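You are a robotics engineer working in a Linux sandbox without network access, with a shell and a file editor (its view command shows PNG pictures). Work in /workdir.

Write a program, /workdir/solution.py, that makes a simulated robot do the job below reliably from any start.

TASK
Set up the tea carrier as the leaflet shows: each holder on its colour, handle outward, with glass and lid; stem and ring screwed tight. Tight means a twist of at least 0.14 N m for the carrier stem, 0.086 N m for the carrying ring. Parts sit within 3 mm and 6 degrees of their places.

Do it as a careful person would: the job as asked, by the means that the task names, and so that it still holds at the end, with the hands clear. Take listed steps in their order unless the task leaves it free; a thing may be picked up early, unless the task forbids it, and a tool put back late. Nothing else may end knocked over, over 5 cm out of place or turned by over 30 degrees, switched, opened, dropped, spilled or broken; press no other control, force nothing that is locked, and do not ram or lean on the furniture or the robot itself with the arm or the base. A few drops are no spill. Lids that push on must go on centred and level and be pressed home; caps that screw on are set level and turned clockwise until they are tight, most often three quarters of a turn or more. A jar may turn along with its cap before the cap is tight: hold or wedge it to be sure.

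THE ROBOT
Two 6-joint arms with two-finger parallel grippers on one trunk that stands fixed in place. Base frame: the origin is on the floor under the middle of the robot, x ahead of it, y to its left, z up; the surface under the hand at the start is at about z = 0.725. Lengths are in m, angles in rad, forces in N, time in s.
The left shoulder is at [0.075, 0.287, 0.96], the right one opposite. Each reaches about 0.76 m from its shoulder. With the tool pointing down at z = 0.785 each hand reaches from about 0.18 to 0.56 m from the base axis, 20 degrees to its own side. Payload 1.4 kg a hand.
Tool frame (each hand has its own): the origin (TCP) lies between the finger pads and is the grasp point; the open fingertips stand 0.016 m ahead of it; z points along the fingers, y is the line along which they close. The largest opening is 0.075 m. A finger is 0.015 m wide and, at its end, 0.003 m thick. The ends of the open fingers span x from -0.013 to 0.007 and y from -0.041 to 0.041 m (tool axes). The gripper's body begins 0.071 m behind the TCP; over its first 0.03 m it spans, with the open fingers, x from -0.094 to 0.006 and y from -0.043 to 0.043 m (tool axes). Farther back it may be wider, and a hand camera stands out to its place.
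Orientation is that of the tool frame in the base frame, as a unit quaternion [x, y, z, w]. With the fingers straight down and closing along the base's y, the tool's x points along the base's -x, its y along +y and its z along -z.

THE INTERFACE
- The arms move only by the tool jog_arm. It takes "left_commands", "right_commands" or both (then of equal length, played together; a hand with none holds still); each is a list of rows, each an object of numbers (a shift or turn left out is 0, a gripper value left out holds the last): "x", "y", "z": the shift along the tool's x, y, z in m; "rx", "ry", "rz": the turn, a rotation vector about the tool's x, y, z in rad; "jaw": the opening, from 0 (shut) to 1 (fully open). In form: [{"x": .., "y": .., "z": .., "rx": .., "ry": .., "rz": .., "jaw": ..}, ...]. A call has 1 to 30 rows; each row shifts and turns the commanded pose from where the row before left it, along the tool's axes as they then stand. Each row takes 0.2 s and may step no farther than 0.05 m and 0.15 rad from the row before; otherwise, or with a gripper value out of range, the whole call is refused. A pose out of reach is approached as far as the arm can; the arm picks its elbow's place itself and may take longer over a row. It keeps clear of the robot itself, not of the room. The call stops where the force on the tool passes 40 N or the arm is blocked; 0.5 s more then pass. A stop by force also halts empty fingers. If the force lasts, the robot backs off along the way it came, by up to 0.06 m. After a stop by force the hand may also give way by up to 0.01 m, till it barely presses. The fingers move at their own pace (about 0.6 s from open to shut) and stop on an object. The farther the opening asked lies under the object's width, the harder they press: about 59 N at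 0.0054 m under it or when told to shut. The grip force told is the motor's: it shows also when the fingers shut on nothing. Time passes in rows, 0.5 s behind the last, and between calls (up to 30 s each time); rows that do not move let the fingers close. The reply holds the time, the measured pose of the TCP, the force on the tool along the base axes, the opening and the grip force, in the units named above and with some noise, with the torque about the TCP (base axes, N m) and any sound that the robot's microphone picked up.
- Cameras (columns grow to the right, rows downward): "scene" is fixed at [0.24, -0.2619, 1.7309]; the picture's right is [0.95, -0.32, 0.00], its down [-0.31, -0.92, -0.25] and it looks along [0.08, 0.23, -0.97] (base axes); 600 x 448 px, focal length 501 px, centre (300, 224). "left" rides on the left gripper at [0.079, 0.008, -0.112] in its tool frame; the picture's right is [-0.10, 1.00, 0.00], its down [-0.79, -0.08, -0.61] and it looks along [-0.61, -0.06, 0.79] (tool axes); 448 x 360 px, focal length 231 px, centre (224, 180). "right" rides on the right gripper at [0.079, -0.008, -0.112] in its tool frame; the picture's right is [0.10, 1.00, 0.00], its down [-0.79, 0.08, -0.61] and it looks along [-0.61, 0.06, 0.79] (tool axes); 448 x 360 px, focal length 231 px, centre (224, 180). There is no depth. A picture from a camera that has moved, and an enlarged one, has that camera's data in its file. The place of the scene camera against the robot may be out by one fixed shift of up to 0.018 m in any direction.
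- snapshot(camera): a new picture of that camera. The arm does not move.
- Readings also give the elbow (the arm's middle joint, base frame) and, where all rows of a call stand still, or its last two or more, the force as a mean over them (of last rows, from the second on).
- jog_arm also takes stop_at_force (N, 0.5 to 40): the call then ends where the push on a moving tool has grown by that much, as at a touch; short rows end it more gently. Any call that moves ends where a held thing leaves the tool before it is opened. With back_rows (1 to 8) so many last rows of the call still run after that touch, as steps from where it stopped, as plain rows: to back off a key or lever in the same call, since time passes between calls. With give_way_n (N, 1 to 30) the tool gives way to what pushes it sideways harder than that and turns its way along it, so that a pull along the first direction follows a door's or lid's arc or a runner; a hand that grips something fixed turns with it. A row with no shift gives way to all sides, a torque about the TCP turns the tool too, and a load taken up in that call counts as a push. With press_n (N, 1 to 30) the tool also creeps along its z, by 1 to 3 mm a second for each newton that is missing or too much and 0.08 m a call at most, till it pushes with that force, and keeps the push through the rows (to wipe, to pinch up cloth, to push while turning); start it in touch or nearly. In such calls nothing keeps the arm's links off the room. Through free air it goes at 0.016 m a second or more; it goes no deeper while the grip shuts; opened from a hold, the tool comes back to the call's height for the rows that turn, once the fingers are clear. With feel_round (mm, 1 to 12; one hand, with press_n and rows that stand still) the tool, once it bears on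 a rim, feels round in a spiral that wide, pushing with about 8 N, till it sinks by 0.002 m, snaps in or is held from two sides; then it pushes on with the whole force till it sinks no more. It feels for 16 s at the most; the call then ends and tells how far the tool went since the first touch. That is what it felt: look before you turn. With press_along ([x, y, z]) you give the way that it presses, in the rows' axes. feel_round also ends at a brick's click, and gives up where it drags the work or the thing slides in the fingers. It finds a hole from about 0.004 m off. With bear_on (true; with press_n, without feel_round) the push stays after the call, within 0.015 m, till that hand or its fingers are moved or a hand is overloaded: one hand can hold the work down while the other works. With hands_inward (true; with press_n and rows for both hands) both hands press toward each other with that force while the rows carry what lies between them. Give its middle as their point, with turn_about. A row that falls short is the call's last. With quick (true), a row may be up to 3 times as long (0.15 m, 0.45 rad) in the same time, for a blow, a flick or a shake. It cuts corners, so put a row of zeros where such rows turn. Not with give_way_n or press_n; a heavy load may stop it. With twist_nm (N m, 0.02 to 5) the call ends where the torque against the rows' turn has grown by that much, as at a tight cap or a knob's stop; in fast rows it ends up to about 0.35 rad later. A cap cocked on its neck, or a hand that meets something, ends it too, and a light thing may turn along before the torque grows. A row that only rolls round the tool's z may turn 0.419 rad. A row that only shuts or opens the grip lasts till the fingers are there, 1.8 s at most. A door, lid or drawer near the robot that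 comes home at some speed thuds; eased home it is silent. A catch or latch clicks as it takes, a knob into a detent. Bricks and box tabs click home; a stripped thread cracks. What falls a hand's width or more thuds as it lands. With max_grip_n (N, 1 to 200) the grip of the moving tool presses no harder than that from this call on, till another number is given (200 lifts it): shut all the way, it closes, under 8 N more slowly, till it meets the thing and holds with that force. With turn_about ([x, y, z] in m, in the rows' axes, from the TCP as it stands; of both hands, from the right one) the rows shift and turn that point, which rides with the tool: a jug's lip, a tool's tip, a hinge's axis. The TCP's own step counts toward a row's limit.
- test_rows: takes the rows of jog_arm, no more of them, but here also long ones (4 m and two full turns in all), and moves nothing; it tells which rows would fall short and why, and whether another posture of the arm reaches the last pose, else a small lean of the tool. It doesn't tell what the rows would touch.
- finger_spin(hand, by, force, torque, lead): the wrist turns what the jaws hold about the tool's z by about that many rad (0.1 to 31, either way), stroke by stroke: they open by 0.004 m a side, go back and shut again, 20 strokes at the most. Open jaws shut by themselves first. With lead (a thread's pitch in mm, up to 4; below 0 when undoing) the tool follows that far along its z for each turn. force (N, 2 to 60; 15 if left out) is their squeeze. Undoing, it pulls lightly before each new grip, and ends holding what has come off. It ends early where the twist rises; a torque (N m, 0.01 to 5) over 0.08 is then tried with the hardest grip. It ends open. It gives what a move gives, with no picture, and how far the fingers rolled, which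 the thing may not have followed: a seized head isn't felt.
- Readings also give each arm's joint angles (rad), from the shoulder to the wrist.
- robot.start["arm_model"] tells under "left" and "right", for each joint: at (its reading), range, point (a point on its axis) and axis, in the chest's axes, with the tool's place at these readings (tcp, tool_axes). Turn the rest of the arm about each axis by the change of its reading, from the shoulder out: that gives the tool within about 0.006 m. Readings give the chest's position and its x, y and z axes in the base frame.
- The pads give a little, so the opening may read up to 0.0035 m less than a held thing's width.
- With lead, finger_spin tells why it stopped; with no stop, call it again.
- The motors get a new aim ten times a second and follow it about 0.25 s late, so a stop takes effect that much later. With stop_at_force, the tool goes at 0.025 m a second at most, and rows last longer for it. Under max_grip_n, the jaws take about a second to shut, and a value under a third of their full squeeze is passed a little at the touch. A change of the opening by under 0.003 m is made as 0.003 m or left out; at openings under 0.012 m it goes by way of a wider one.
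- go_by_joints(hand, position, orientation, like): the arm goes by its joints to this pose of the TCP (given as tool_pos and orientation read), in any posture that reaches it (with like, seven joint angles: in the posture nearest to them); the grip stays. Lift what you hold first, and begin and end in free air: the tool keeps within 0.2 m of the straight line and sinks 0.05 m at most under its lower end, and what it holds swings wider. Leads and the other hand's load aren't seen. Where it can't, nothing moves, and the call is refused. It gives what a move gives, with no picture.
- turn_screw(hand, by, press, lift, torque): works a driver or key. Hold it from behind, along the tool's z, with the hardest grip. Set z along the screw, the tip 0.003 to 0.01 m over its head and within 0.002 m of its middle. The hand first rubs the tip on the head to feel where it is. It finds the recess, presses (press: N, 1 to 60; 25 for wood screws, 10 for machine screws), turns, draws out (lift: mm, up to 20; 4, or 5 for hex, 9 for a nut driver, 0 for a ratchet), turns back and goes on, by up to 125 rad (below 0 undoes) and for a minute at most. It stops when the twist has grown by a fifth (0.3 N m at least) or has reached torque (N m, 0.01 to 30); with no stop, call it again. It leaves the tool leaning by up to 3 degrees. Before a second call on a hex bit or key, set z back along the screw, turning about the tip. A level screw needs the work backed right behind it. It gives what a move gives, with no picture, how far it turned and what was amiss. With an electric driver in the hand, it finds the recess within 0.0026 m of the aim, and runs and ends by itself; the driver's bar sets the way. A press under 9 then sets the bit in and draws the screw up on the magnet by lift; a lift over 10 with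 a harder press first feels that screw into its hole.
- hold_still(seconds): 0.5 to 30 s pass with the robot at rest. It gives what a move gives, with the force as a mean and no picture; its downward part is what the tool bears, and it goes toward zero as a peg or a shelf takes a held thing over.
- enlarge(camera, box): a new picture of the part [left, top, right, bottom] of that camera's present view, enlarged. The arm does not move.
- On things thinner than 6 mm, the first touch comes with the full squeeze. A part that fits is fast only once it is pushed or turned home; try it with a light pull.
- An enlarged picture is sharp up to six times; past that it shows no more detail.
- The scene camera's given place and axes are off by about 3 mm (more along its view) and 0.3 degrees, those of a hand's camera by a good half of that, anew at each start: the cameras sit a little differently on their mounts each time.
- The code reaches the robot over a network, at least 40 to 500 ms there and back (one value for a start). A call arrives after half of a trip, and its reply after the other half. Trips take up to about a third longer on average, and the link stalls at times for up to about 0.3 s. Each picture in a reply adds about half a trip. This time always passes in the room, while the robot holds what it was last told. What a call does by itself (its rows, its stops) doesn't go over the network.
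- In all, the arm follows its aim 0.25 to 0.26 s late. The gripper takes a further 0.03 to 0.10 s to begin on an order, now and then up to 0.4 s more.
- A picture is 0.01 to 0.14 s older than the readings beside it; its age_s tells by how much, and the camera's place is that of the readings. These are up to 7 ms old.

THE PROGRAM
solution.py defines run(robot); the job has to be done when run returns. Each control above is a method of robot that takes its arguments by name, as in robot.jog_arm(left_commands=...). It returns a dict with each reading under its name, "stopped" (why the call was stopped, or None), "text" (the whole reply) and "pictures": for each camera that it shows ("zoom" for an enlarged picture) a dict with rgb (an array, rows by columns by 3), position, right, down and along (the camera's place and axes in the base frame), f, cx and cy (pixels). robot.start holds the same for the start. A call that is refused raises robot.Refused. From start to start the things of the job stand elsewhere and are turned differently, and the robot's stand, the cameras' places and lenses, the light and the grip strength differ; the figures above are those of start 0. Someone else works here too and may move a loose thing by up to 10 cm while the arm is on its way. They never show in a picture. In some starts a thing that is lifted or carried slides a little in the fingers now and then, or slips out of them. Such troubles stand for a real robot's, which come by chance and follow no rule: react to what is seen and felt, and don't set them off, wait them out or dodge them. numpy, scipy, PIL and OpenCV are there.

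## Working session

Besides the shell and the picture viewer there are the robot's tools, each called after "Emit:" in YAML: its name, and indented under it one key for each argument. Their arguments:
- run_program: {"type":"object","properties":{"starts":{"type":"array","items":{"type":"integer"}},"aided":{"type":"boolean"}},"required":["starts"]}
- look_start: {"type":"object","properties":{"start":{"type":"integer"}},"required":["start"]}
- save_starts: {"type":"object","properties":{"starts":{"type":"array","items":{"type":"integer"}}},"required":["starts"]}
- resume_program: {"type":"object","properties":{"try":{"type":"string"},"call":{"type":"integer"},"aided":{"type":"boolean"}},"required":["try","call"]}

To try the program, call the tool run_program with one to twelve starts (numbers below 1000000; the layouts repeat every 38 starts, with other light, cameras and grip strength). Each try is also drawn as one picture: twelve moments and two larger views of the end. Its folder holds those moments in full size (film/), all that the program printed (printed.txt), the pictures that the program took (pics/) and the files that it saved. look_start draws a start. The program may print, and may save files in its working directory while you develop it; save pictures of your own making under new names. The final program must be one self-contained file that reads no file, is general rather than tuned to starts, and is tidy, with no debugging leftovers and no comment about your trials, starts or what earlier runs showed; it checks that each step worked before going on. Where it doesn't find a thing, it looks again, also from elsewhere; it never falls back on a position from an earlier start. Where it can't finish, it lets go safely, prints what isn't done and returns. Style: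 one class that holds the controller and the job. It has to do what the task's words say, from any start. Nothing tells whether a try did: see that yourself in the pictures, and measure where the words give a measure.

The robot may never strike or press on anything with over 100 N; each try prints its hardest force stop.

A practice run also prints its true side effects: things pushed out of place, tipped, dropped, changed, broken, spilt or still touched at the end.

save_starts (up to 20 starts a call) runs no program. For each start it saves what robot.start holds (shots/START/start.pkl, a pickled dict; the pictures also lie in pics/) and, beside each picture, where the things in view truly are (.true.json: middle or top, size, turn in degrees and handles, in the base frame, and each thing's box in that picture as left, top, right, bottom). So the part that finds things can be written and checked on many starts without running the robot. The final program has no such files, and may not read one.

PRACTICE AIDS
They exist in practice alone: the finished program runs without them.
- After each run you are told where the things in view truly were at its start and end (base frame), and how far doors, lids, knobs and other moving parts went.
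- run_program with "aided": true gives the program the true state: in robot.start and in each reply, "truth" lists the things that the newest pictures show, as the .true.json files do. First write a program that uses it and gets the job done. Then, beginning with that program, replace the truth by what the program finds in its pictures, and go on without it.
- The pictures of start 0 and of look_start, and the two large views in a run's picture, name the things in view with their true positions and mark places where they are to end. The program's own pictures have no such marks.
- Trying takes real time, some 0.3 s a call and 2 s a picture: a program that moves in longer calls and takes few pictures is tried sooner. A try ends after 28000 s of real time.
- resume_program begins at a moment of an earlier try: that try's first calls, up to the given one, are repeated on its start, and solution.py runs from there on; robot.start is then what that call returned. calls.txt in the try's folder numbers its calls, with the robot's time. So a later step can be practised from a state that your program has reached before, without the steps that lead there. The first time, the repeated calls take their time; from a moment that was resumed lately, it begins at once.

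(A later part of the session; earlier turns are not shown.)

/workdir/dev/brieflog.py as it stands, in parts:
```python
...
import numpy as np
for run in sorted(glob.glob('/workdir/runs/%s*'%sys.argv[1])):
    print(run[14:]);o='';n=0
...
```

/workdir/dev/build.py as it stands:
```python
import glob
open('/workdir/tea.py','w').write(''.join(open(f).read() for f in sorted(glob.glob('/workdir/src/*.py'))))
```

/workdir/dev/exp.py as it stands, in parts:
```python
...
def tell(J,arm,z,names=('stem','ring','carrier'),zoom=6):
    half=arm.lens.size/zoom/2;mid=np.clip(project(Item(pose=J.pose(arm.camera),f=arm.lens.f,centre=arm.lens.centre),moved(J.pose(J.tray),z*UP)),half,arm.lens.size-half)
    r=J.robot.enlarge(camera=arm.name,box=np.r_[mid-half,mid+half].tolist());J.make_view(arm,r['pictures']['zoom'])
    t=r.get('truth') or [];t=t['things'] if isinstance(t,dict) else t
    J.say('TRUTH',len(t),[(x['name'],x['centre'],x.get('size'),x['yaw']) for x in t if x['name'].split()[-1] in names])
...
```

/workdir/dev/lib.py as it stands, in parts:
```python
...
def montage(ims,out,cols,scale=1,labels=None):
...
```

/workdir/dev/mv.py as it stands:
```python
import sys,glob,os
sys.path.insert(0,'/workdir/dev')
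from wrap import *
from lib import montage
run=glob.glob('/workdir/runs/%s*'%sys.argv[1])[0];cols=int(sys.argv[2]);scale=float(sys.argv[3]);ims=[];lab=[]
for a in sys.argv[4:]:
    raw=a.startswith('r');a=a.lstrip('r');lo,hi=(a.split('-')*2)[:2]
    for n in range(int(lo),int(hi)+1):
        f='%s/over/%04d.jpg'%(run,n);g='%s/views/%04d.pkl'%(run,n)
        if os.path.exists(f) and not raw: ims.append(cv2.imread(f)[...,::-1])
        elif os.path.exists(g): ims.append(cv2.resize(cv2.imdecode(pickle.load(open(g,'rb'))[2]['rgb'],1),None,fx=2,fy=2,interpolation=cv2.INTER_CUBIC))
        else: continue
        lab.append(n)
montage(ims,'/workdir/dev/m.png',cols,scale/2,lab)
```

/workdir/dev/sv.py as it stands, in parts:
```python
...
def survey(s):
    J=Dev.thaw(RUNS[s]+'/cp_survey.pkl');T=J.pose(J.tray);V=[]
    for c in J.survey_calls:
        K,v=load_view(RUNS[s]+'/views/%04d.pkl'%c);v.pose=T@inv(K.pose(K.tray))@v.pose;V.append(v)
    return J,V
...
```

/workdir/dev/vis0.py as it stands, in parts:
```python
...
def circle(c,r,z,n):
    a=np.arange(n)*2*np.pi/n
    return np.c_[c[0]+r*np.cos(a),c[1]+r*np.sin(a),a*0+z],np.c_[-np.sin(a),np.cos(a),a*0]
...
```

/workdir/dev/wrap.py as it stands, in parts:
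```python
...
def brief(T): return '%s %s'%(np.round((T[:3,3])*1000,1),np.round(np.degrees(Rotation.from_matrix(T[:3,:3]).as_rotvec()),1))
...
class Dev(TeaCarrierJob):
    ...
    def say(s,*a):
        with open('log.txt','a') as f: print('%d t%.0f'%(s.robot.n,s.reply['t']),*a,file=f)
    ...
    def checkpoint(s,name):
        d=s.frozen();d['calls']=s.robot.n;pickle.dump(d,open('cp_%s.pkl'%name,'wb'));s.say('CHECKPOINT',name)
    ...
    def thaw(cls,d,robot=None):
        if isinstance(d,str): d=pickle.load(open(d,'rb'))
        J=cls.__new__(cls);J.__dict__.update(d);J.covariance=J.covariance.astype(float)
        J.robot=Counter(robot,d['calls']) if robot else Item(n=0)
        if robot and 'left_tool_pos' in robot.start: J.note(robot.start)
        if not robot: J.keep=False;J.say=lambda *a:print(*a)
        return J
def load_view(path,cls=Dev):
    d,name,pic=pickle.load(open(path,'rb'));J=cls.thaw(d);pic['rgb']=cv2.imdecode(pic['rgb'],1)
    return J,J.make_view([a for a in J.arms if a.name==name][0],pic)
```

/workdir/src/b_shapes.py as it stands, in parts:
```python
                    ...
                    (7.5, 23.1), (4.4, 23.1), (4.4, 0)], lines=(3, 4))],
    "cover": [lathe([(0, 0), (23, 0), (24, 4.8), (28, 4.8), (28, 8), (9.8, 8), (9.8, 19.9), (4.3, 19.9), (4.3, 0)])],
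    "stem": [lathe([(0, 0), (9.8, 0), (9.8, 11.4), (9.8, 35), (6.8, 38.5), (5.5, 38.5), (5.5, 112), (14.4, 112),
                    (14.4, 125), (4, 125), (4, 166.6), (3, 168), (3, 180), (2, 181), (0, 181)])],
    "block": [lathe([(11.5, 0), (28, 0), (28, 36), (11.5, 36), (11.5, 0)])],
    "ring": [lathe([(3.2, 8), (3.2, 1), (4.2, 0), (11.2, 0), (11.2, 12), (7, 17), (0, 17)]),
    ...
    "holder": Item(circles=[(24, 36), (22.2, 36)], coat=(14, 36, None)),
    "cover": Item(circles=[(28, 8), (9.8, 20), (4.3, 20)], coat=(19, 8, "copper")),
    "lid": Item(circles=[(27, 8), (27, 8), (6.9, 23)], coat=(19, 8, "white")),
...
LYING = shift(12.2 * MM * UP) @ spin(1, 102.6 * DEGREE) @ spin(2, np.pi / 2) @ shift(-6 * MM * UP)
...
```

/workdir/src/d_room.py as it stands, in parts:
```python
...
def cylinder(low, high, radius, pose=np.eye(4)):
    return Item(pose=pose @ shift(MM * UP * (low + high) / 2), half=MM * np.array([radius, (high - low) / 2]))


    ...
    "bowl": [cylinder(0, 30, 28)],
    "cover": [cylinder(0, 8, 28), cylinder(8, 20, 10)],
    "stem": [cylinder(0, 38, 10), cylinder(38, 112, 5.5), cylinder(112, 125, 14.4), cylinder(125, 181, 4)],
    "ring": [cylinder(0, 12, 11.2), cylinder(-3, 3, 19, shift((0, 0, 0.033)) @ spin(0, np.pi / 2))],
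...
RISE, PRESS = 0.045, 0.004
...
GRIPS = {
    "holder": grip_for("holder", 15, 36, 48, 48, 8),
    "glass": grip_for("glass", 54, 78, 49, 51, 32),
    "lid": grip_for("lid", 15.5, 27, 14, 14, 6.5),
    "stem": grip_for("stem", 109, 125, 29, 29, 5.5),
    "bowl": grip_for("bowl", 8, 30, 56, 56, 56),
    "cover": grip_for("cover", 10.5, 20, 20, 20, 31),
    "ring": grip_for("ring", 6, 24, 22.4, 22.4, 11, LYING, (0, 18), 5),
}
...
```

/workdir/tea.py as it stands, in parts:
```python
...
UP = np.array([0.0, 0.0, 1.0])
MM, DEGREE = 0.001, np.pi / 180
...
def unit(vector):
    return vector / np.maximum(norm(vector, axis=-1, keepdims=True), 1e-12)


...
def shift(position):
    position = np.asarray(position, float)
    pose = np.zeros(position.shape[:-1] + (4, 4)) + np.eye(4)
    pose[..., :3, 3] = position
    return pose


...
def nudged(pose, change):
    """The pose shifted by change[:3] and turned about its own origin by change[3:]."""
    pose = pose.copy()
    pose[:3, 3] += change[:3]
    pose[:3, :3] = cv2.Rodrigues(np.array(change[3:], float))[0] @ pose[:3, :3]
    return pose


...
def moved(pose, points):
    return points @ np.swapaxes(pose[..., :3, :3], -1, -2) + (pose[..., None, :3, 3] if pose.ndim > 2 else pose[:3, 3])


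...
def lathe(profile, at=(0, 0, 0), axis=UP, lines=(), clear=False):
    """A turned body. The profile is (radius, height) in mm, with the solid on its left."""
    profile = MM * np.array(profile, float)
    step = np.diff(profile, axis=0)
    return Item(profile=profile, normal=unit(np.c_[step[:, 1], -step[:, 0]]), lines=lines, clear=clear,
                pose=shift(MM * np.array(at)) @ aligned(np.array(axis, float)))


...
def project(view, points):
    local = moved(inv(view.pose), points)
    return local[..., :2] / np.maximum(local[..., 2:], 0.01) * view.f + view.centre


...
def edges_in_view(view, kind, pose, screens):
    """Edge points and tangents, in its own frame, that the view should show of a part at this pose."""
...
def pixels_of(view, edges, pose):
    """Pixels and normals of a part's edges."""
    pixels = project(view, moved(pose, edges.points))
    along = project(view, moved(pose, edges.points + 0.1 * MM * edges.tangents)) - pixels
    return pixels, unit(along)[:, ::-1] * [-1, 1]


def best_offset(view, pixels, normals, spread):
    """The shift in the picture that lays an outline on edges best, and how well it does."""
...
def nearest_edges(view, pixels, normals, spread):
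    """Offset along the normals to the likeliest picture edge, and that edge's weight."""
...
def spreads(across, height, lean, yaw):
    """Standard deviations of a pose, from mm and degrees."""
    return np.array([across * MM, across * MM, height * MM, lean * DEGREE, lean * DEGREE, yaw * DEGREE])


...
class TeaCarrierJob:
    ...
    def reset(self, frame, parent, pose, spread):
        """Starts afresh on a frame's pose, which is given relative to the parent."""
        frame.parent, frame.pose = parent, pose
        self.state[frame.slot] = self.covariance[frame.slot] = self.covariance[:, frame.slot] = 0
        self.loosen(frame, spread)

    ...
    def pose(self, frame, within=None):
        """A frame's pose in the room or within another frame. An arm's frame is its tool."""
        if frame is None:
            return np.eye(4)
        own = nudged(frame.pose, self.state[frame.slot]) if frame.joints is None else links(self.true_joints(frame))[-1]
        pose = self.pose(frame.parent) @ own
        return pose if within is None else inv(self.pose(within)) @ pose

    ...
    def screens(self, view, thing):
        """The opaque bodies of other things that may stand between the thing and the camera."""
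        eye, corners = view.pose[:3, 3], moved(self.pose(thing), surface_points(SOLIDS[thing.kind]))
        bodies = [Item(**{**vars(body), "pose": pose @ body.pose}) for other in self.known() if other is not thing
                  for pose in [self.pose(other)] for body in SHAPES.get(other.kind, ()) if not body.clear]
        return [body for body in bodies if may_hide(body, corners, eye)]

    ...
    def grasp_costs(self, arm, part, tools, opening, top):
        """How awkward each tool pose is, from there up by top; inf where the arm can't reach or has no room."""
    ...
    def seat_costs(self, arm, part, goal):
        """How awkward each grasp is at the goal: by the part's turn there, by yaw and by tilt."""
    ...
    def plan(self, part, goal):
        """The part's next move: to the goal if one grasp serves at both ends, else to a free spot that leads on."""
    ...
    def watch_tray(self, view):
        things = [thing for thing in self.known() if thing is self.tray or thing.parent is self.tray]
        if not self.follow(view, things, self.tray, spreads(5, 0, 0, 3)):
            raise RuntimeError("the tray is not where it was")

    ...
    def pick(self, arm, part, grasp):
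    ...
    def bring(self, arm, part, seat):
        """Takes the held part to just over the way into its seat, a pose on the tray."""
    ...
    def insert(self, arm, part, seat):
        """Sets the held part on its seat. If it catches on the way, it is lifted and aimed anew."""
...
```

```bash
cd /workdir && grep -v -E "follow|match|miss" runs/021_start0/log.txt | sed -E 's/ +/ /g' | cut -c1-170 | awk 'NR<=48 || /STROKE|readings|sink|PLA|back|CHECK|opening|  at/' | head -120
```

```text
436 t819 PLAN stem right 0.04332376743178176 True 0.0
443 t834 at [-0.73 -0.08 0.55 -0.01 -0.25 0.09]
444 t836 opening 0.0274 23.7
454 t857 sink -0.004 [ 1.36 3.46 -4.67 0.53 -0.41 0.16] [1.5, 1.8, -0.8]
455 t859 twist [0.03, -0.03, 0.04] [0.1, -0.1, -1.7] 27.4 -19.3 [ 0.72 2.98 131.51]
456 t860 twist [0.21, 0.09, 0.0] [-1.5, -0.7, -4.4] 27.4 -20.2 [ 1.17 2.96 131.69]
457 t862 twist [0.17, 0.01, 0.03] [0.7, 0.1, 0.0] 27.4 -19.9 [ 1.72 1.02 131.13]
458 t863 twist [0.23, 0.02, 0.03] [1.7, 0.6, 0.0] 27.4 -19.9 [ 1.6 0.77 131.06]
459 t864 twist [0.28, -0.06, 0.05] [1.0, 0.3, -0.2] 27.4 -20.2 [ 1.52 0.07 130.99]
460 t866 twist [0.1, 0.02, -0.01] [1.5, 0.6, -0.6] 27.4 -19.9 [ 1.36 -0.4 130.88]
461 t868 twist [-0.09, 0.03, 0.04] [-0.4, 0.4, -1.4] 27.4 -20.4 [ 1.26 -0.28 130.83]
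462 t869 twist [-0.03, -0.06, 0.05] [0.3, 1.5, -0.4] 27.4 -19.9 [ 0.65 -0.93 130.48]
465 t871 STROKE 0 stem 0.41 [-0. 0. 7.2] [ -0.9 0.4 100.5] [345.3 -35.6 724.9] [ -0.2 0. -177. ]
466 t879 back [-119. 61.16] 4.999999999999992 [-1. -1.95 3.21 -0.36 -0.01 -0.42]
469 t883 twist [-0.1, 0.38, 0.01] [1.4, 0.0, 0.6] 27.4 -18.5 [ 0.94 7.06 137.09]
470 t885 twist [-0.04, 0.2, 0.06] [1.6, 0.9, -0.1] 27.4 -20.3 [ 2.72 6.71 137.3 ]
471 t886 twist [-0.02, -0.09, 0.03] [-1.6, -2.4, -0.1] 27.4 -20.3 [ 4.57 5.58 136.91]
472 t888 twist [0.19, -0.07, 0.02] [-0.5, -0.7, 0.6] 27.4 -19.9 [ 5.68 2.88 137.08]
473 t889 twist [0.11, 0.01, 0.04] [1.7, 1.1, 0.4] 27.4 -20.1 [ 6.31 0.55 136.87]
474 t891 twist [0.07, 0.02, 0.04] [0.0, 0.6, 0.4] 27.4 -19.9 [ 6. -1.7 136.9]
475 t892 twist [-0.13, 0.13, 0.06] [1.1, 1.1, 1.6] 27.4 -20.6 [ 4.65 -3.5 136.67]
476 t894 twist [-0.19, 0.2, 0.05] [1.1, 0.9, 0.5] 27.4 -19.9 [ 2.96 -5.27 136.84]
477 t895 twist [-0.15, -0.2, 0.0] [0.8, 2.0, 0.5] 27.4 -19.6 [ 0.79 -6.11 136.73]
479 t896 STROKE 1 stem 0.55 [-0. -0. 7.5] [ -0.4 -0.8 -78.8] [345.3 -35.6 724.9] [ -0.2 0. -177. ]
480 t904 back [-118.64 61.89] 4.999999999999992 [-0.25 -1.42 -2.43 -0.03 0.37 -0.86]
483 t908 twist [0.06, 0.34, 0.04] [1.6, -1.0, 0.0] 27.4 -18.8 [ 0.99 4.99 132.61]
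484 t910 twist [0.1, 0.07, 0.03] [0.0, -0.7, 0.3] 27.4 -20.0 [ 2.61 4.3 132.63]
485 t911 twist [0.16, -0.04, 0.01] [-2.3, -1.0, -0.6] 27.4 -20.1 [ 3.28 3.81 132.23]
486 t913 twist [0.33, 0.0, -0.01] [-0.2, -2.1, 0.4] 27.4 -19.9 [ 4.58 2.21 132.24]
487 t914 twist [0.04, -0.06, -0.01] [0.0, -0.4, 1.3] 27.4 -20.0 [ 4.22 0.58 132.32]
488 t916 twist [0.04, 0.04, 0.04] [0.4, -0.4, 0.9] 27.4 -20.2 [ 4.15 -1.18 131.95]
489 t917 twist [-0.14, -0.05, 0.03] [2.4, 2.2, 0.9] 27.4 -20.2 [ 2.62 -2.49 132.23]
490 t919 twist [-0.22, 0.22, 0.04] [1.0, -0.2, 1.7] 27.4 -20.3 [ 2.24 -3.91 132.3 ]
491 t920 twist [0.02, -0.41, -0.01] [-1.1, 0.0, 1.9] 27.4 -19.4 [ 0.76 -5.17 131.99]
493 t921 STROKE 2 stem 0.56 [-0. -0. 7.4] [ -0.7 0.4 102.2] [345.3 -35.6 724.8] [ -0.2 0. -177. ]
494 t929 back [-117.96 62.78] 4.999999999999992 [-1.76 -0.51 -3.16 0.18 0.65 -0.94]
497 t933 twist [0.02, 0.21, 0.05] [0.1, -1.2, 0.3] 27.4 -19.0 [ 0.87 5.26 130.47]
498 t934 twist [0.0, 0.03, 0.04] [-0.3, -0.2, -0.1] 27.4 -20.3 [ 2.43 5.23 130.39]
499 t936 twist [0.17, 0.04, 0.0] [-0.1, 0.0, 0.8] 27.4 -19.9 [ 3.68 3.83 130.38]
500 t938 twist [-0.04, -0.1, 0.05] [1.0, 1.0, 0.8] 27.4 -20.0 [ 3.95 2.15 130.34]
501 t939 twist [0.16, 0.09, 0.08] [-0.5, -0.7, -0.3] 27.4 -20.0 [ 5.31 0.48 129.98]
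502 t940 twist [0.02, 0.03, 0.04] [1.5, -0.2, 1.4] 27.4 -20.2 [ 5.1 -1.98 130.21]
503 t942 twist [-0.1, 0.01, 0.02] [1.2, -0.4, 0.2] 27.4 -19.8 [ 3.58 -2.4 129.84]
504 t944 twist [-0.13, 0.07, 0.05] [0.5, 0.4, 0.7] 27.4 -20.2 [ 2.31 -4.07 129.8 ]
505 t945 twist [0.07, -0.34, -0.03] [0.6, -0.1, 0.0] 27.4 -19.6 [ 1.01 -5.02 130.12]
507 t946 STROKE 3 stem 0.56 [-0. -0. 7.2] [ -0.4 -0.7 -77.4] [345.3 -35.6 724.8] [ -0.2 0.1 -177.1]
508 t954 back [-117.58 63.23] 4.999999999999992 [-3.22 0.38 -0.77 0.32 1.01 -0.7 ]
511 t958 twist [0.05, 0.14, 0.02] [0.9, -0.5, 0.2] 27.4 -19.2 [ 0.92 4.19 132.15]
521 t971 STROKE 4 stem 0.56 [-0. -0.1 6.8] [ -0.7 0.4 103. ] [345.3 -35.6 724.8] [ -0.2 0.1 -177.1]
522 t978 back [-116.84 63.52] 4.999999999999992 [-3.58 0.19 -0.56 0.29 0.98 -0.64]
535 t996 STROKE 5 stem 0.56 [-0. -0.1 6.4] [ -0.3 -0.7 -76.3] [345.3 -35.6 724.8] [ -0.2 0.1 -177.1]
536 t1003 back [-116.19 64.25] 4.999999999999992 [-3.27 -1.15 -2.77 -0.02 0.86 -1.1 ]
549 t1020 STROKE 6 stem 0.55 [-0.1 -0.1 5.9] [ -0.8 0.3 104.5] [345.3 -35.6 724.8] [ -0.2 0.1 -177.1]
550 t1028 back [-115.67 65.11] 4.999999999999992 [-1.12 2.22 -0.85 0.32 0.89 -1.13]
563 t1045 STROKE 7 stem 0.55 [-0. -0. 5.7] [ -0.2 -0.5 -75. ] [345.2 -35.6 724.8] [ -0.2 0.1 -177.1]
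564 t1053 back [-115.33 65.5 ] 4.999999999999992 [ 0.83 -1.08 -2.06 -0.08 0.63 -0.41]
571 t1061 readings [0.52, 0.44, 0.51, 0.49]
573 t1062 STROKE 8 stem 0.6 [-0.1 0. 5.3] [ 0.9 0.5 -113.6] [345.2 -35.6 724.8] [ -0.2 0.1 -177.1]
575 t1065 PLACED stem 0.45 [ 0. -0.1 -7.2] [ 0.1 0.8 -14.2]
575 t1065 CHECKPOINT stem
575 t1065 PLAN bowl left 2.0460491432988888 True 10.000000000000012
584 t1089 opening 0.0545 22.4
595 t1112 sink 0.049 [ 0.63 0.02 48.7 -0. -0.25 0.07] [1.7, -2.8, 0.5]
596 t1115 sink -0.004 [ 0.48 -0.49 1.92 -0.25 -0.53 0.1 ] [0.5, 0.3, -0.7]
600 t1120 PLACED bowl 0.62 [-0. 0.3 0.8] [ 0. -0.1 0.1]
600 t1120 CHECKPOINT bowl
600 t1120 PLAN cover left 5.012453468339032 True 10.000000000000012
609 t1141 opening 0.0182 22.3
617 t1157 sink 0.024 [-0.57 0.62 25.2 -0.05 -0.09 0.2 ] [0.2, 0.1, -0.2]
618 t1160 sink -0.004 [-1.26 1.17 2.54 0.27 0.13 0.2 ] [1.6, 0.0, 3.4]
629 t1181 sink 0.024 [-0.72 0.8 26.86 0.07 0.06 0.09] [0.5, 0.8, 0.1]
630 t1184 sink -0.004 [-1.46 1.32 2.28 0.42 0.02 0.1 ] [0.7, -0.6, 5.0]
634 t1188 PLACED cover 0.47 [-1.8 0.2 3.4] [-0. -0.1 0.1]
634 t1188 CHECKPOINT cover
```

View /workdir/runs/021_start0/film.png

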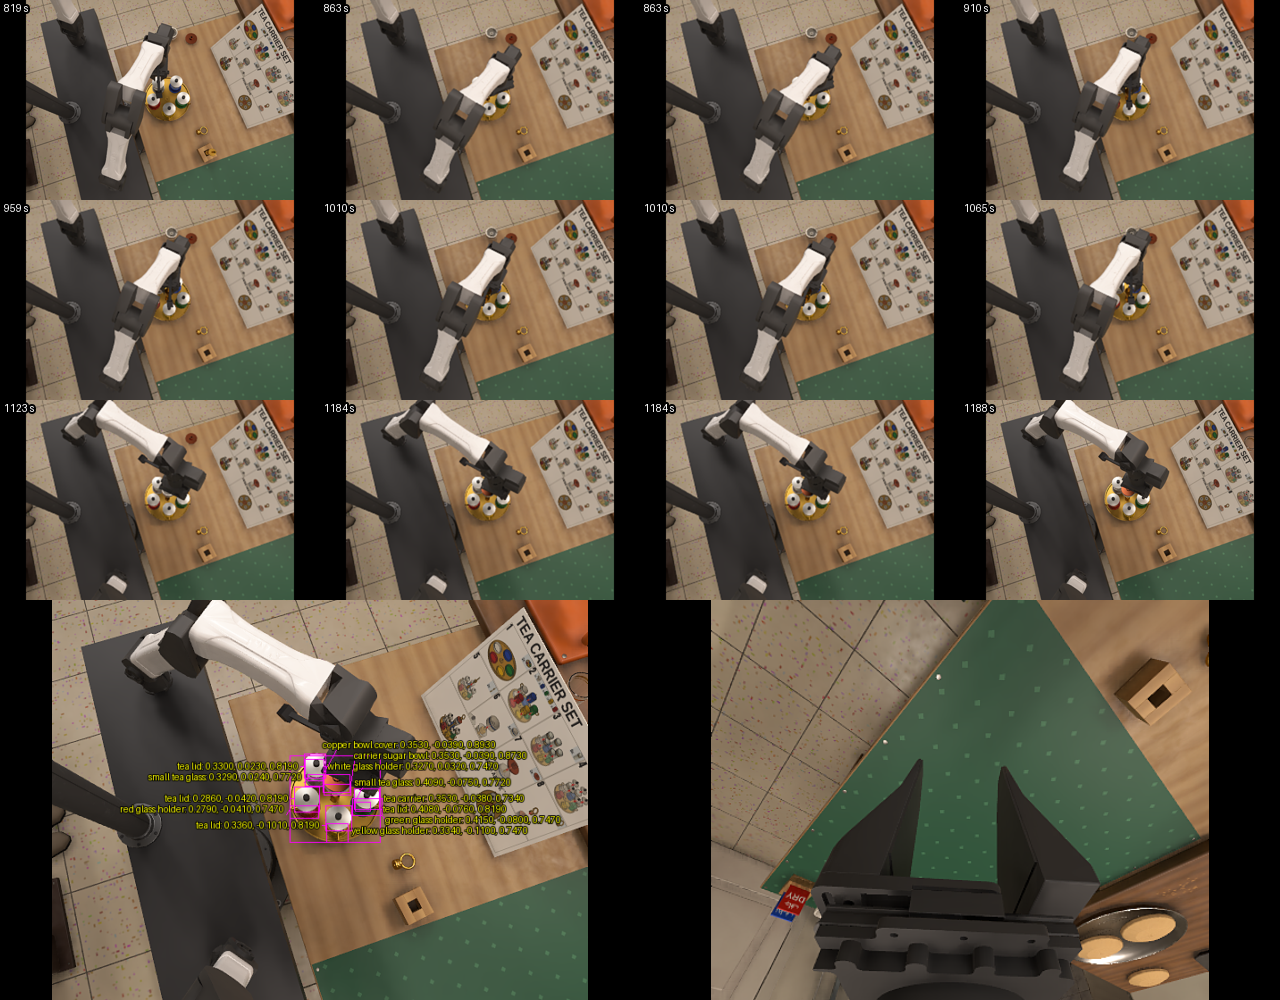

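```bash
cd /workdir && grep -E "follow|match" runs/021_start0/log.txt | sed -E 's/ +/ /g; s/(holder|glass|lid):[0-9.]+ \[[^]]*\]//g; s/ +/ /g' | cut -c1-170; grep -h -A12 -E '"name": "(copper|carrier)' shots/*/pics/*.true.json | tr -d ' \n' | grep -oE '"name":"(copper|carrier)[^}]*' | sed -E 's/"centre":\[[^]]*\]//' | cut -c1-100 | sort | uniq | head -5; python dev/mv.py 021 4 0.9 441 446 451 464 581 593 600 606 611 614 634
```

```text
439 t827 follow 439 [169, 164] 0.0s stem:0.56 [-3.4 1.8 4.4]
442 t832 follow 442 [158, 159] 0.0s stem:0.58 [-0. 0.3 0.6]
446 t838 follow 446 [109, 113] 0.0s stem:0.49 [-1.1 -0.9 0.2]
448 t844 follow 448 [98, 109] 0.1s stem:0.51 [ 0.1 -0. 0. ]
448 t844 follow 448 [1056, 1051] 0.5s tray:0.69 [ 1.5 -0.7 0.2] 
450 t847 follow 450 [102, 111] 0.1s stem:0.51 [ 0.1 -0. 0. ]
450 t847 follow 450 [1021, 1029] 0.5s tray:0.69 [-0.5 0.3 0. ] 
465 t871 follow 465 [1026, 1063] 0.6s tray:0.68 [-0.1 -1.3 -0. ] stem:0.41 [-0.1 -1.3 0.7] 
479 t896 follow 479 [1063, 1066] 0.6s tray:0.69 [ 0.2 0.6 -0.1] stem:0.55 [0.2 0.6 0.2] 
493 t921 follow 493 [1026, 1025] 0.4s tray:0.70 [-0.1 0.4 -0.1] stem:0.56 [-0.1 0.4 -0.1] 
507 t946 follow 507 [1007, 1009] 0.4s tray:0.69 [-0.3 0.1 -0.1] stem:0.56 [-0.2 0.2 -0.3] 
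521 t971 follow 521 [1033, 1038] 0.5s tray:0.69 [-0.6 0.5 -0.3] stem:0.56 [-0.6 0.5 -0.7] 
535 t996 follow 535 [1024, 1034] 0.5s tray:0.71 [ 0.1 -0.1 -0.2] stem:0.56 [ 0.1 -0.1 -0.6] 
549 t1020 follow 549 [967, 969] 0.4s tray:0.69 [-0.2 0.1 -0.1] stem:0.55 [-0.1 0.2 -0.6] 
563 t1045 follow 563 [1019, 1025] 0.5s tray:0.70 [-0.8 0.4 -0.3] stem:0.55 [-0.8 0.5 -0.6] 
573 t1062 follow 573 [999, 1022] 0.5s tray:0.68 [ 0.3 -1.4 -0.3] stem:0.60 [ 0.3 -1.4 -0.7] 
575 t1065 follow 575 [1258, 1286] 0.6s tray:0.69 [-0.6 -0.1 -0. ] stem:0.45 [-0.6 -0. -0.3] 
579 t1079 follow 579 [327, 322] 0.1s bowl:0.54 [ 0.4 -0.4 0.4]
582 t1084 follow 582 [347, 347] 0.1s bowl:0.58 [ 0. -0.1 0.2]
586 t1091 follow 586 [234, 245] 0.1s bowl:0.57 [-0.2 0. 0.2]
588 t1096 follow 588 [241, 243] 0.1s bowl:0.59 [-0. 0. 0.1]
588 t1096 follow 588 [857, 861] 0.4s tray:0.78 [-0.5 -0.5 -0.1] stem:0.27 [-0.5 -0.6 0.3] 
591 t1102 follow 591 [240, 241] 0.1s bowl:0.59 [-0. 0. 0.]
591 t1102 follow 591 [827, 832] 0.4s tray:0.79 [-0. -0.4 0.1] stem:0.20 [-0.1 -0.5 0.2] 
600 t1120 follow 600 [984, 990] 0.5s tray:0.73 [-0.7 -0.6 -0.1] bowl:0.62 [-0.8 0.2 -1.2] stem:0.29 [-0.8 -0.8 0. ] 
603 t1129 follow 603 [66, 66] 0.1s cover:0.23 [-3.9 -2.8 0.2]
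607 t1137 follow 607 [60, 72] 0.0s cover:0.26 [4.6 0.6 0.1]
611 t1143 follow 611 [50, 119] 0.1s cover:0.58 [-3.3 0.5 4. ]
613 t1149 follow 613 [133, 137] 0.0s cover:0.64 [-0.1 0.2 0.2]
613 t1149 follow 613 [947, 947] 0.3s tray:0.79 [-0.6 -0.5 -0. ] bowl:0.68 [-0.4 -0.4 -0.1] stem:0.38 [-0.6 -0.5 0. ] 
615 t1152 follow 615 [133, 135] 0.1s cover:0.64 [-0. 0.1 0.1]
615 t1152 follow 615 [881, 898] 0.4s tray:0.79 [-0. -0.2 0.1] bowl:0.63 [-0. -0.2 -0. ] stem:0.57 [-0. -0.2 0.1] 
621 t1163 follow 621 [132, 134] 0.1s cover:0.64 [-0. 0. 0.1]
621 t1163 follow 621 [953, 956] 0.5s tray:0.79 [-1. -0.3 -0.2] bowl:0.69 [-0.8 -0.3 -0.3] stem:0.37 [-0.9 -0.3 -0.2] 
624 t1169 follow 624 [134, 135] 0.0s cover:0.64 [-0. 0. 0.]
624 t1169 follow 624 [862, 876] 0.4s tray:0.80 [-0.3 -1.1 0.4] bowl:0.65 [-0.3 -0.8 0.4] stem:0.57 [-0.3 -1.1 0.4] 
634 t1188 follow 634 [647, 649] 0.4s tray:0.72 [-0.5 0.3 -0.3] bowl:0.73 [-0.4 0.1 -0.3] cover:0.47 [-0.2 0.1 0.9] stem:0.22 [-0.5 0.3 -0.3] 
"name":"carriersugarbowl",,"size":[0.056,0.056,0.03],"yaw":-135.0,"tilt":0,"foot_top_z":[0.725,0.755
```

View /workdir/dev/m.png

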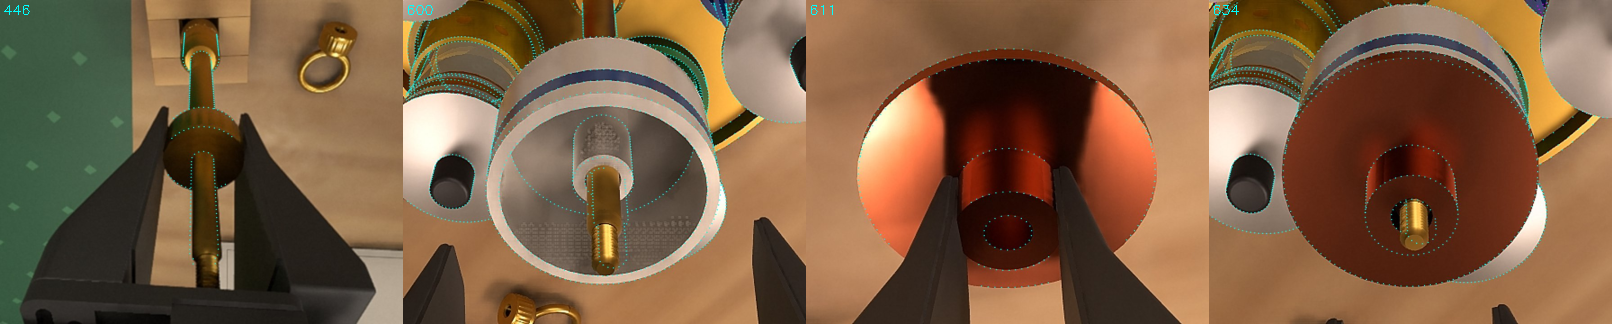

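```bash
cd /workdir/dev && cat > fit.py <<'E'
from sv import *
from scipy.optimize import least_squares
def fit(kind,make,p0,items,free=None,rounds=(3,2,1.5,1,1,1)):
    """items: (J,view,thing,pose,dof spreads)"""
    p=np.array(p0,float);X=[np.zeros(6) for _ in items]
    for sp in rounds:
        SHAPES[kind]=make(p);A=[];b=[];sup=[]
        n=len(p)
        for i,(J,v,th,P,S) in enumerate(items):
            Q=nudged(P,X[i]);scr=J.screens(v,th);e=edges_in_view(v,kind,Q,scr);px,nr=pixels_of(v,e,Q)
            off,w=nearest_edges(v,px,nr,sp);sup.append(np.mean(w*np.exp(-.5*off**2)));w=w/np.hypot(1,off/sp)
            R=np.zeros((len(px),n+6*len(items)))
            for k in range(6):
                d=np.zeros(6);d[k]=1e-5;R[:,n+6*i+k]=((project(v,moved(nudged(Q,d),e.points))-px)*nr).sum(1)/1e-5
            from scipy.spatial import cKDTree
            for k in range(n):
                q=p.copy();q[k]+=.02;SHAPES[kind]=make(q);e2=edges_in_view(v,kind,Q,scr)
                d,j=cKDTree(e2.points).query(e.points);R[:,k]=np.where(d<1e-4,((project(v,moved(Q,e2.points[j]))-px)*nr).sum(1)/.02,0)
            SHAPES[kind]=make(p);A.append(R*w[:,None]/2);b.append(off*w/2)
        S=np.r_[np.full(n,1.0),np.concatenate([it[4]+1e-7 for it in items])];x=np.r_[p-p0,np.concatenate(X)]
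        A=np.vstack(A+[np.diag(1/S)]);b=np.r_[np.concatenate(b),-x/S];d=np.linalg.lstsq(A,b,rcond=None)[0]
        p+=d[:n];X=[x+d[n+6*i:n+6*i+6] for i,x in enumerate(X)]
    print(kind,p.round(2),'+-',np.sqrt(np.diag(inv(A.T@A)))[:n].round(2));print(np.round(sup,2));print(np.round([x*[1e3,1e3,1e3,57,57,57] for x in X],1))
    SHAPES[kind]=make(p);return p,X
def item(run,n,name,spread,seat=None,after=None):
    J,v=load_view(glob.glob('/workdir/runs/%s*'%run)[0]+'/views/%04d.pkl'%n);th=getattr(J,name)
    if seat is not None:
        J.reset(th,J.tray,seat,np.zeros(6));th.found=False;J.watch_tray(v);th.found=True
    P=J.pose(th);e=edges_in_view(v,th.kind,P,J.screens(v,th));px,nr=pixels_of(v,e,P)
    if seat is None:
        o=best_offset(v,px,nr,12)[0];r=norm(P[:3,3]-v.pose[:3,3]);d=v.pose[:3,:2]@o*r/v.f;s=unit(P[:3,3]-v.pose[:3,3]);P=shift(d-s*d[2]/s[2])@P
    return J,v,th,P,spread
E
cat > t7.py <<'E'
from fit import *
Dev.say=lambda *a:0
mk=lambda p:[lathe([(0,0),(23,0),(24,p[1]),(p[0],p[1]),(p[0],p[2]),(p[3],p[2]),(p[3],p[4]),(p[5],p[4]),(p[5],0)])]
import io,contextlib
with contextlib.redirect_stdout(io.StringIO()):
  I=[item('021',603,'cover',spreads(5,.5,.2,0)),item('021',607,'cover',spreads(5,.5,.2,0)),item('021',611,'cover',spreads(5,1,1,0)),item('021',634,'cover',spreads(.5,.4,.2,0),shift(.1584*UP))]
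fit('cover',mk,[28,4.8,8,9.8,19.9,4.3],I,rounds=(8,6,4,3,2,1.5,1,1))
mk=lambda p:[lathe([(0,0),(p[0],0),(p[0],11.4),(p[0],p[1]),(p[2],p[3]),(p[4],p[3]),(p[4],p[5]),(p[6],p[5]),(p[6],p[7]),(p[8],p[7]),(p[8],p[9]),(p[10],p[9]+1.4),(p[10],p[11]-1),(p[10]-1,p[11]),(0,p[11])])]
with contextlib.redirect_stdout(io.StringIO()):
  I=[item('020',n,'stem',spreads(.5,.3,.2,0),shift(.0082*UP)) for n in (635,639,642)]+[item('021',n,'stem',spreads(.5,.3,.2,0),shift(.0082*UP)) for n in (573,575,588,600,613,634)]
fit('stem',mk,[9.8,35,6.8,38.5,5.5,112,14.4,125,4,166.6,3,181],I)
E
python t7.py
```

```text
cover [29.28  7.14  7.17 10.09 19.34  4.56] +- [0.1  0.47 0.46 0.05 0.43 0.06]
[0.66 0.71 0.66 0.38]
[[ 3.5  0.  -0.8  0.1  0.2 -0. ]
 [ 0.3 -0.1  0.5  0.  -0.   0. ]
 [ 0.1 -1.5  0.7  0.   0.2  0. ]
 [-0.1 -0.1  0.3 -0.2 -0.1  0. ]]
stem [ 10.62  33.55   6.74  37.92   5.32 112.42  13.96 125.26   3.91 166.64   2.93 180.04] +- [0.11 0.64 0.91 0.76 0.06 0.42 0.08 0.3  0.05 0.52 0.06 0.41]
[0.6  0.57 0.57 0.65 0.62 0.71 0.68 0.7  0.67]
[[ 0.   0.  -0.   0.  -0.  -0. ]
 [-0.  -0.  -0.  -0.   0.   0. ]
 [-0.1  0.1 -0.  -0.  -0.   0. ]
 [ 0.  -0.3 -0.1  0.   0.2  0. ]
 [-0.  -0.3 -0.  -0.1  0.   0. ]
 [-0.   0.2 -0.  -0.1 -0.   0. ]
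 [-0.1  0.2  0.  -0.   0.1  0. ]
 [-0.   0.1 -0.  -0.   0.   0. ]
 [-0.   0.2 -0.  -0.1  0.   0. ]]
```

```bash
cd /workdir/dev && cat >> fit.py <<'E'
def show(I,X,cols=4,scale=.55):
    ims=[]
    for (J,v,th,P,S),x in zip(I,X):
        Q=nudged(P,x);e=edges_in_view(v,th.kind,Q,J.screens(v,th));im=cv2.resize(v.rgb,None,fx=2,fy=2,interpolation=cv2.INTER_CUBIC)
        for u in (project(v,moved(Q,e.points))+.5)*2-.5: cv2.circle(im,tuple((u*16).round().astype(int)),14,(0,255,255),-1,cv2.LINE_AA,4)
        ims.append(im)
    montage(ims,'/workdir/dev/m.png',cols,scale,list(range(len(ims))))
import io,contextlib
_item=item
def item(*a,**k):
    with contextlib.redirect_stdout(io.StringIO()): return _item(*a,**k)
E
cat > t7.py <<'E'
from fit import *
mk=lambda p:[lathe([(0,0),(23,0),(24,p[1]),(p[0],p[1]),(p[0],p[2]),(p[3],p[2]),(p[3],p[4]),(p[5],p[4]),(p[5],0)])]
p0=[29.2,4.7,7.5,10.05,19.7,4.5];SHAPES['cover']=mk(p0)
I=[item('021',603,'cover',spreads(5,.3,.2,0)),item('021',607,'cover',spreads(5,.3,.2,0)),item('021',611,'cover',spreads(5,1,1,0)),item('021',634,'cover',spreads(.5,.4,.2,0),shift(.1584*UP))]
p,X=fit('cover',mk,p0,I)
mk=lambda p:[lathe([(0,0),(p[0],0),(p[0],11.4),(p[0],p[1]),(p[2],p[3]),(p[4],p[3]),(p[4],p[5]),(p[6],p[5]),(p[6],p[7]),(p[8],p[7]),(p[8],p[9]),(p[10],p[9]+1.4),(p[10],p[11]-1),(p[10]-1,p[11]),(0,p[11])])]
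K=[item('020',n,'stem',spreads(.5,.3,.2,0),shift(.0082*UP)) for n in (636,640,643,635,639,642)]+[item('021',n,'stem',spreads(.5,.3,.2,0),shift(.0082*UP)) for n in (573,575,588,600,613,634)]
p,Y=fit('stem',mk,[10.5,34,7,38,5.3,112.3,14,125.2,3.9,166.6,2.95,180.2],K)
show(I[1:]+K[1:3]+K[6:7],X[1:]+Y[1:3]+Y[6:7],3)
E
python t7.py
```

```text
cover [29.08  4.88  7.91 10.02 20.05  4.53] +- [0.1  0.47 0.46 0.05 0.42 0.06]
[0.71 0.75 0.79 0.44]
[[ 0.4  0.4 -0.4  0.1  0.2 -0. ]
 [-0.2  0.   0.4  0.  -0.1 -0. ]
 [-0.9  0.3  0.7  0.   0.1  0. ]
 [-0.1 -0.1  0.1 -0.1 -0.   0. ]]
stem [ 10.85  31.96   7.15  37.32   5.37 112.34  13.96 125.17   3.91 166.59   2.94 179.79] +- [0.04 0.28 0.1  0.25 0.04 0.41 0.08 0.3  0.05 0.53 0.06 0.39]
[0.53 0.51 0.45 0.57 0.54 0.56 0.62 0.59 0.69 0.67 0.58 0.72]
[[-0.1  0.2 -0.1 -0.  -0.   0. ]
 [ 0.1 -0.1 -0.1  0.   0.  -0. ]
 [-0.1 -0.1  0.  -0.1 -0.1  0. ]
 [ 0.   0.  -0.   0.  -0.  -0. ]
 [ 0.  -0.  -0.  -0.   0.   0. ]
 [-0.1  0.1 -0.  -0.  -0.   0. ]
 [ 0.  -0.1 -0.1  0.   0.2  0. ]
 [-0.  -0.2 -0.  -0.   0.   0. ]
 [ 0.   0.2 -0.  -0.1 -0.   0. ]
 [-0.   0.   0.  -0.   0.1  0. ]
 [ 0.   0.1  0.  -0.   0.   0. ]
 [ 0.   0.1  0.  -0.   0.   0. ]]
```

View /workdir/dev/m.png

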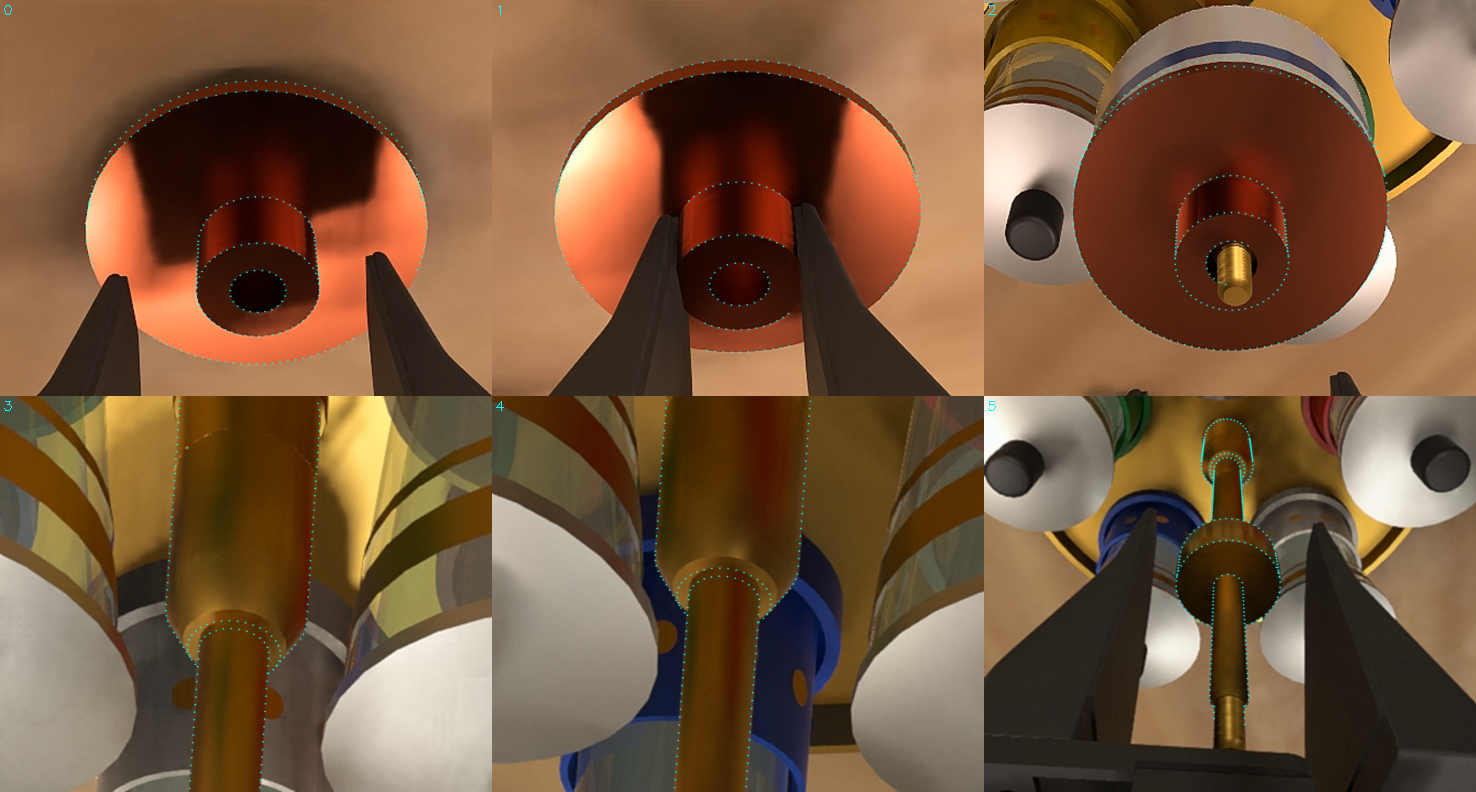

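```bash
cd /workdir/dev && sed -i 's/\[10.5,34,7,38,5.3,112.3,14,125.2,3.9,166.6,2.95,180.2\]/[10.9,31,7.7,35.6,5.4,112.2,14,125.1,3.95,166.6,2.95,180]/' t7.py && python t7.py | grep -A1 stem; cd .. && python - <<'E'
p='src/b_shapes.py';s=open(p).read()
old=s[s.index('    "cover": [lathe('):s.index('    "block": [lathe(')]
s=s.replace(old,'''    "cover": [lathe([(0, 0), (23, 0), (24, 5), (29, 5), (29, 8), (10, 8), (10, 20), (4.5, 20), (4.5, 0)])],
    "stem": [lathe([(0, 0), (10.9, 0), (10.9, 11.4), (10.9, 31), (7.8, 35.6), (5.4, 35.6), (5.4, 112), (14, 112),
                    (14, 125), (3.95, 125), (3.95, 166.6), (3, 168), (3, 179), (2, 180), (0, 180)])],
''')
s=s.replace('circles=[(28, 8), (9.8, 20), (4.3, 20)]','circles=[(29, 8), (10, 20), (4.5, 20)]')
open(p,'w').write(s)
p='src/d_room.py';s=open(p).read()
s=s.replace('[cylinder(0, 8, 28), cylinder(8, 20, 10)]','[cylinder(0, 8, 29), cylinder(8, 20, 10)]')
s=s.replace('[cylinder(0, 38, 10), cylinder(38, 112, 5.5), cylinder(112, 125, 14.4), cylinder(125, 181, 4)]','[cylinder(0, 36, 11), cylinder(36, 112, 5.5), cylinder(112, 125, 14), cylinder(125, 180, 4)]')
s=s.replace('109, 125, 29, 29, 5.5','109, 125, 28, 28, 5.5').replace('10.5, 20, 20, 20, 31','10.5, 20, 20, 20, 30').replace("8, 30, 56, 56, 56","8, 30, 56, 56, 55")
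s=s.replace("6, 24, 22.4, 22.4, 11,","6, 24, 22.4, 22.4, 6,")
open(p,'w').write(s)
E
python dev/build.py
cat > solution.py <<'E'
import sys
sys.path.insert(0,'/workdir/dev')
from exp import *
def run(robot):
    J=Dev.thaw('/workdir/runs/021_start0/cp_cover.pkl',robot);t0=time.time()
    try:
        for p,z in ((J.stem,8.2),(J.bowl,133.2),(J.cover,158.2)): J.reset(p,J.tray,shift(z*MM*UP),spreads(.5,.5,.3,0))
        part=J.ring;seat=shift(182.2*MM*UP)
        move=J.plan(part,J.pose(J.tray)@seat);arm=move.arm
        J.say('PLAN',part.name,arm.name,move.cost,move.spot is None,np.degrees(np.arccos(-(LYING@move.grasp)[2,2])))
        J.pick(arm,part,move.grasp);J.m=move;J.checkpoint('held')
        J.bring(arm,part,seat@move.turn);J.checkpoint('over')
        tell(J,arm,.185,zoom=4)
    except Exception: J.say(traceback.format_exc());print(traceback.format_exc()[-300:])
    print(time.time()-t0,J.robot.n)
E
cd dev; python -c "
from wrap import *
J=Dev.thaw('/workdir/runs/021_start0/cp_cover.pkl');seat=shift(182.2*MM*UP)
print(brief(J.pose(J.ring)))
for a in J.arms: print(J.seat_costs(a,J.ring,J.pose(J.tray)@seat).min((0,1)),J.grasp_costs(a,J.ring,J.pose(J.ring)@GRIPS['ring'].poses,.038,RISE)[0])
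m=J.plan(J.ring,J.pose(J.tray)@seat);print(m.cost,m.spot,m.arm.name)"
```

```text
stem [ 10.9   31.59   8.01  35.97   5.4  112.22  13.98 125.06   3.91 166.52   2.94 179.75] +- [0.04 0.29 0.09 0.22 0.03 0.41 0.08 0.29 0.05 0.55 0.06 0.39]
[0.61 0.59 0.59 0.6  0.57 0.58 0.65 0.63 0.71 0.7  0.72 0.69]
[ 421.5 -226.   737.7] [-76.6  76.6 -64.3]
[inf inf inf inf inf inf inf inf inf inf inf inf inf inf inf inf inf inf inf inf inf] [inf inf inf inf inf inf inf inf inf inf inf inf inf inf inf inf inf inf inf inf inf]
[inf inf inf inf inf inf inf inf inf inf inf inf inf inf inf inf inf inf inf inf inf] [inf inf inf inf inf inf inf inf inf inf inf inf inf inf inf inf inf inf inf inf inf]
inf None left
```

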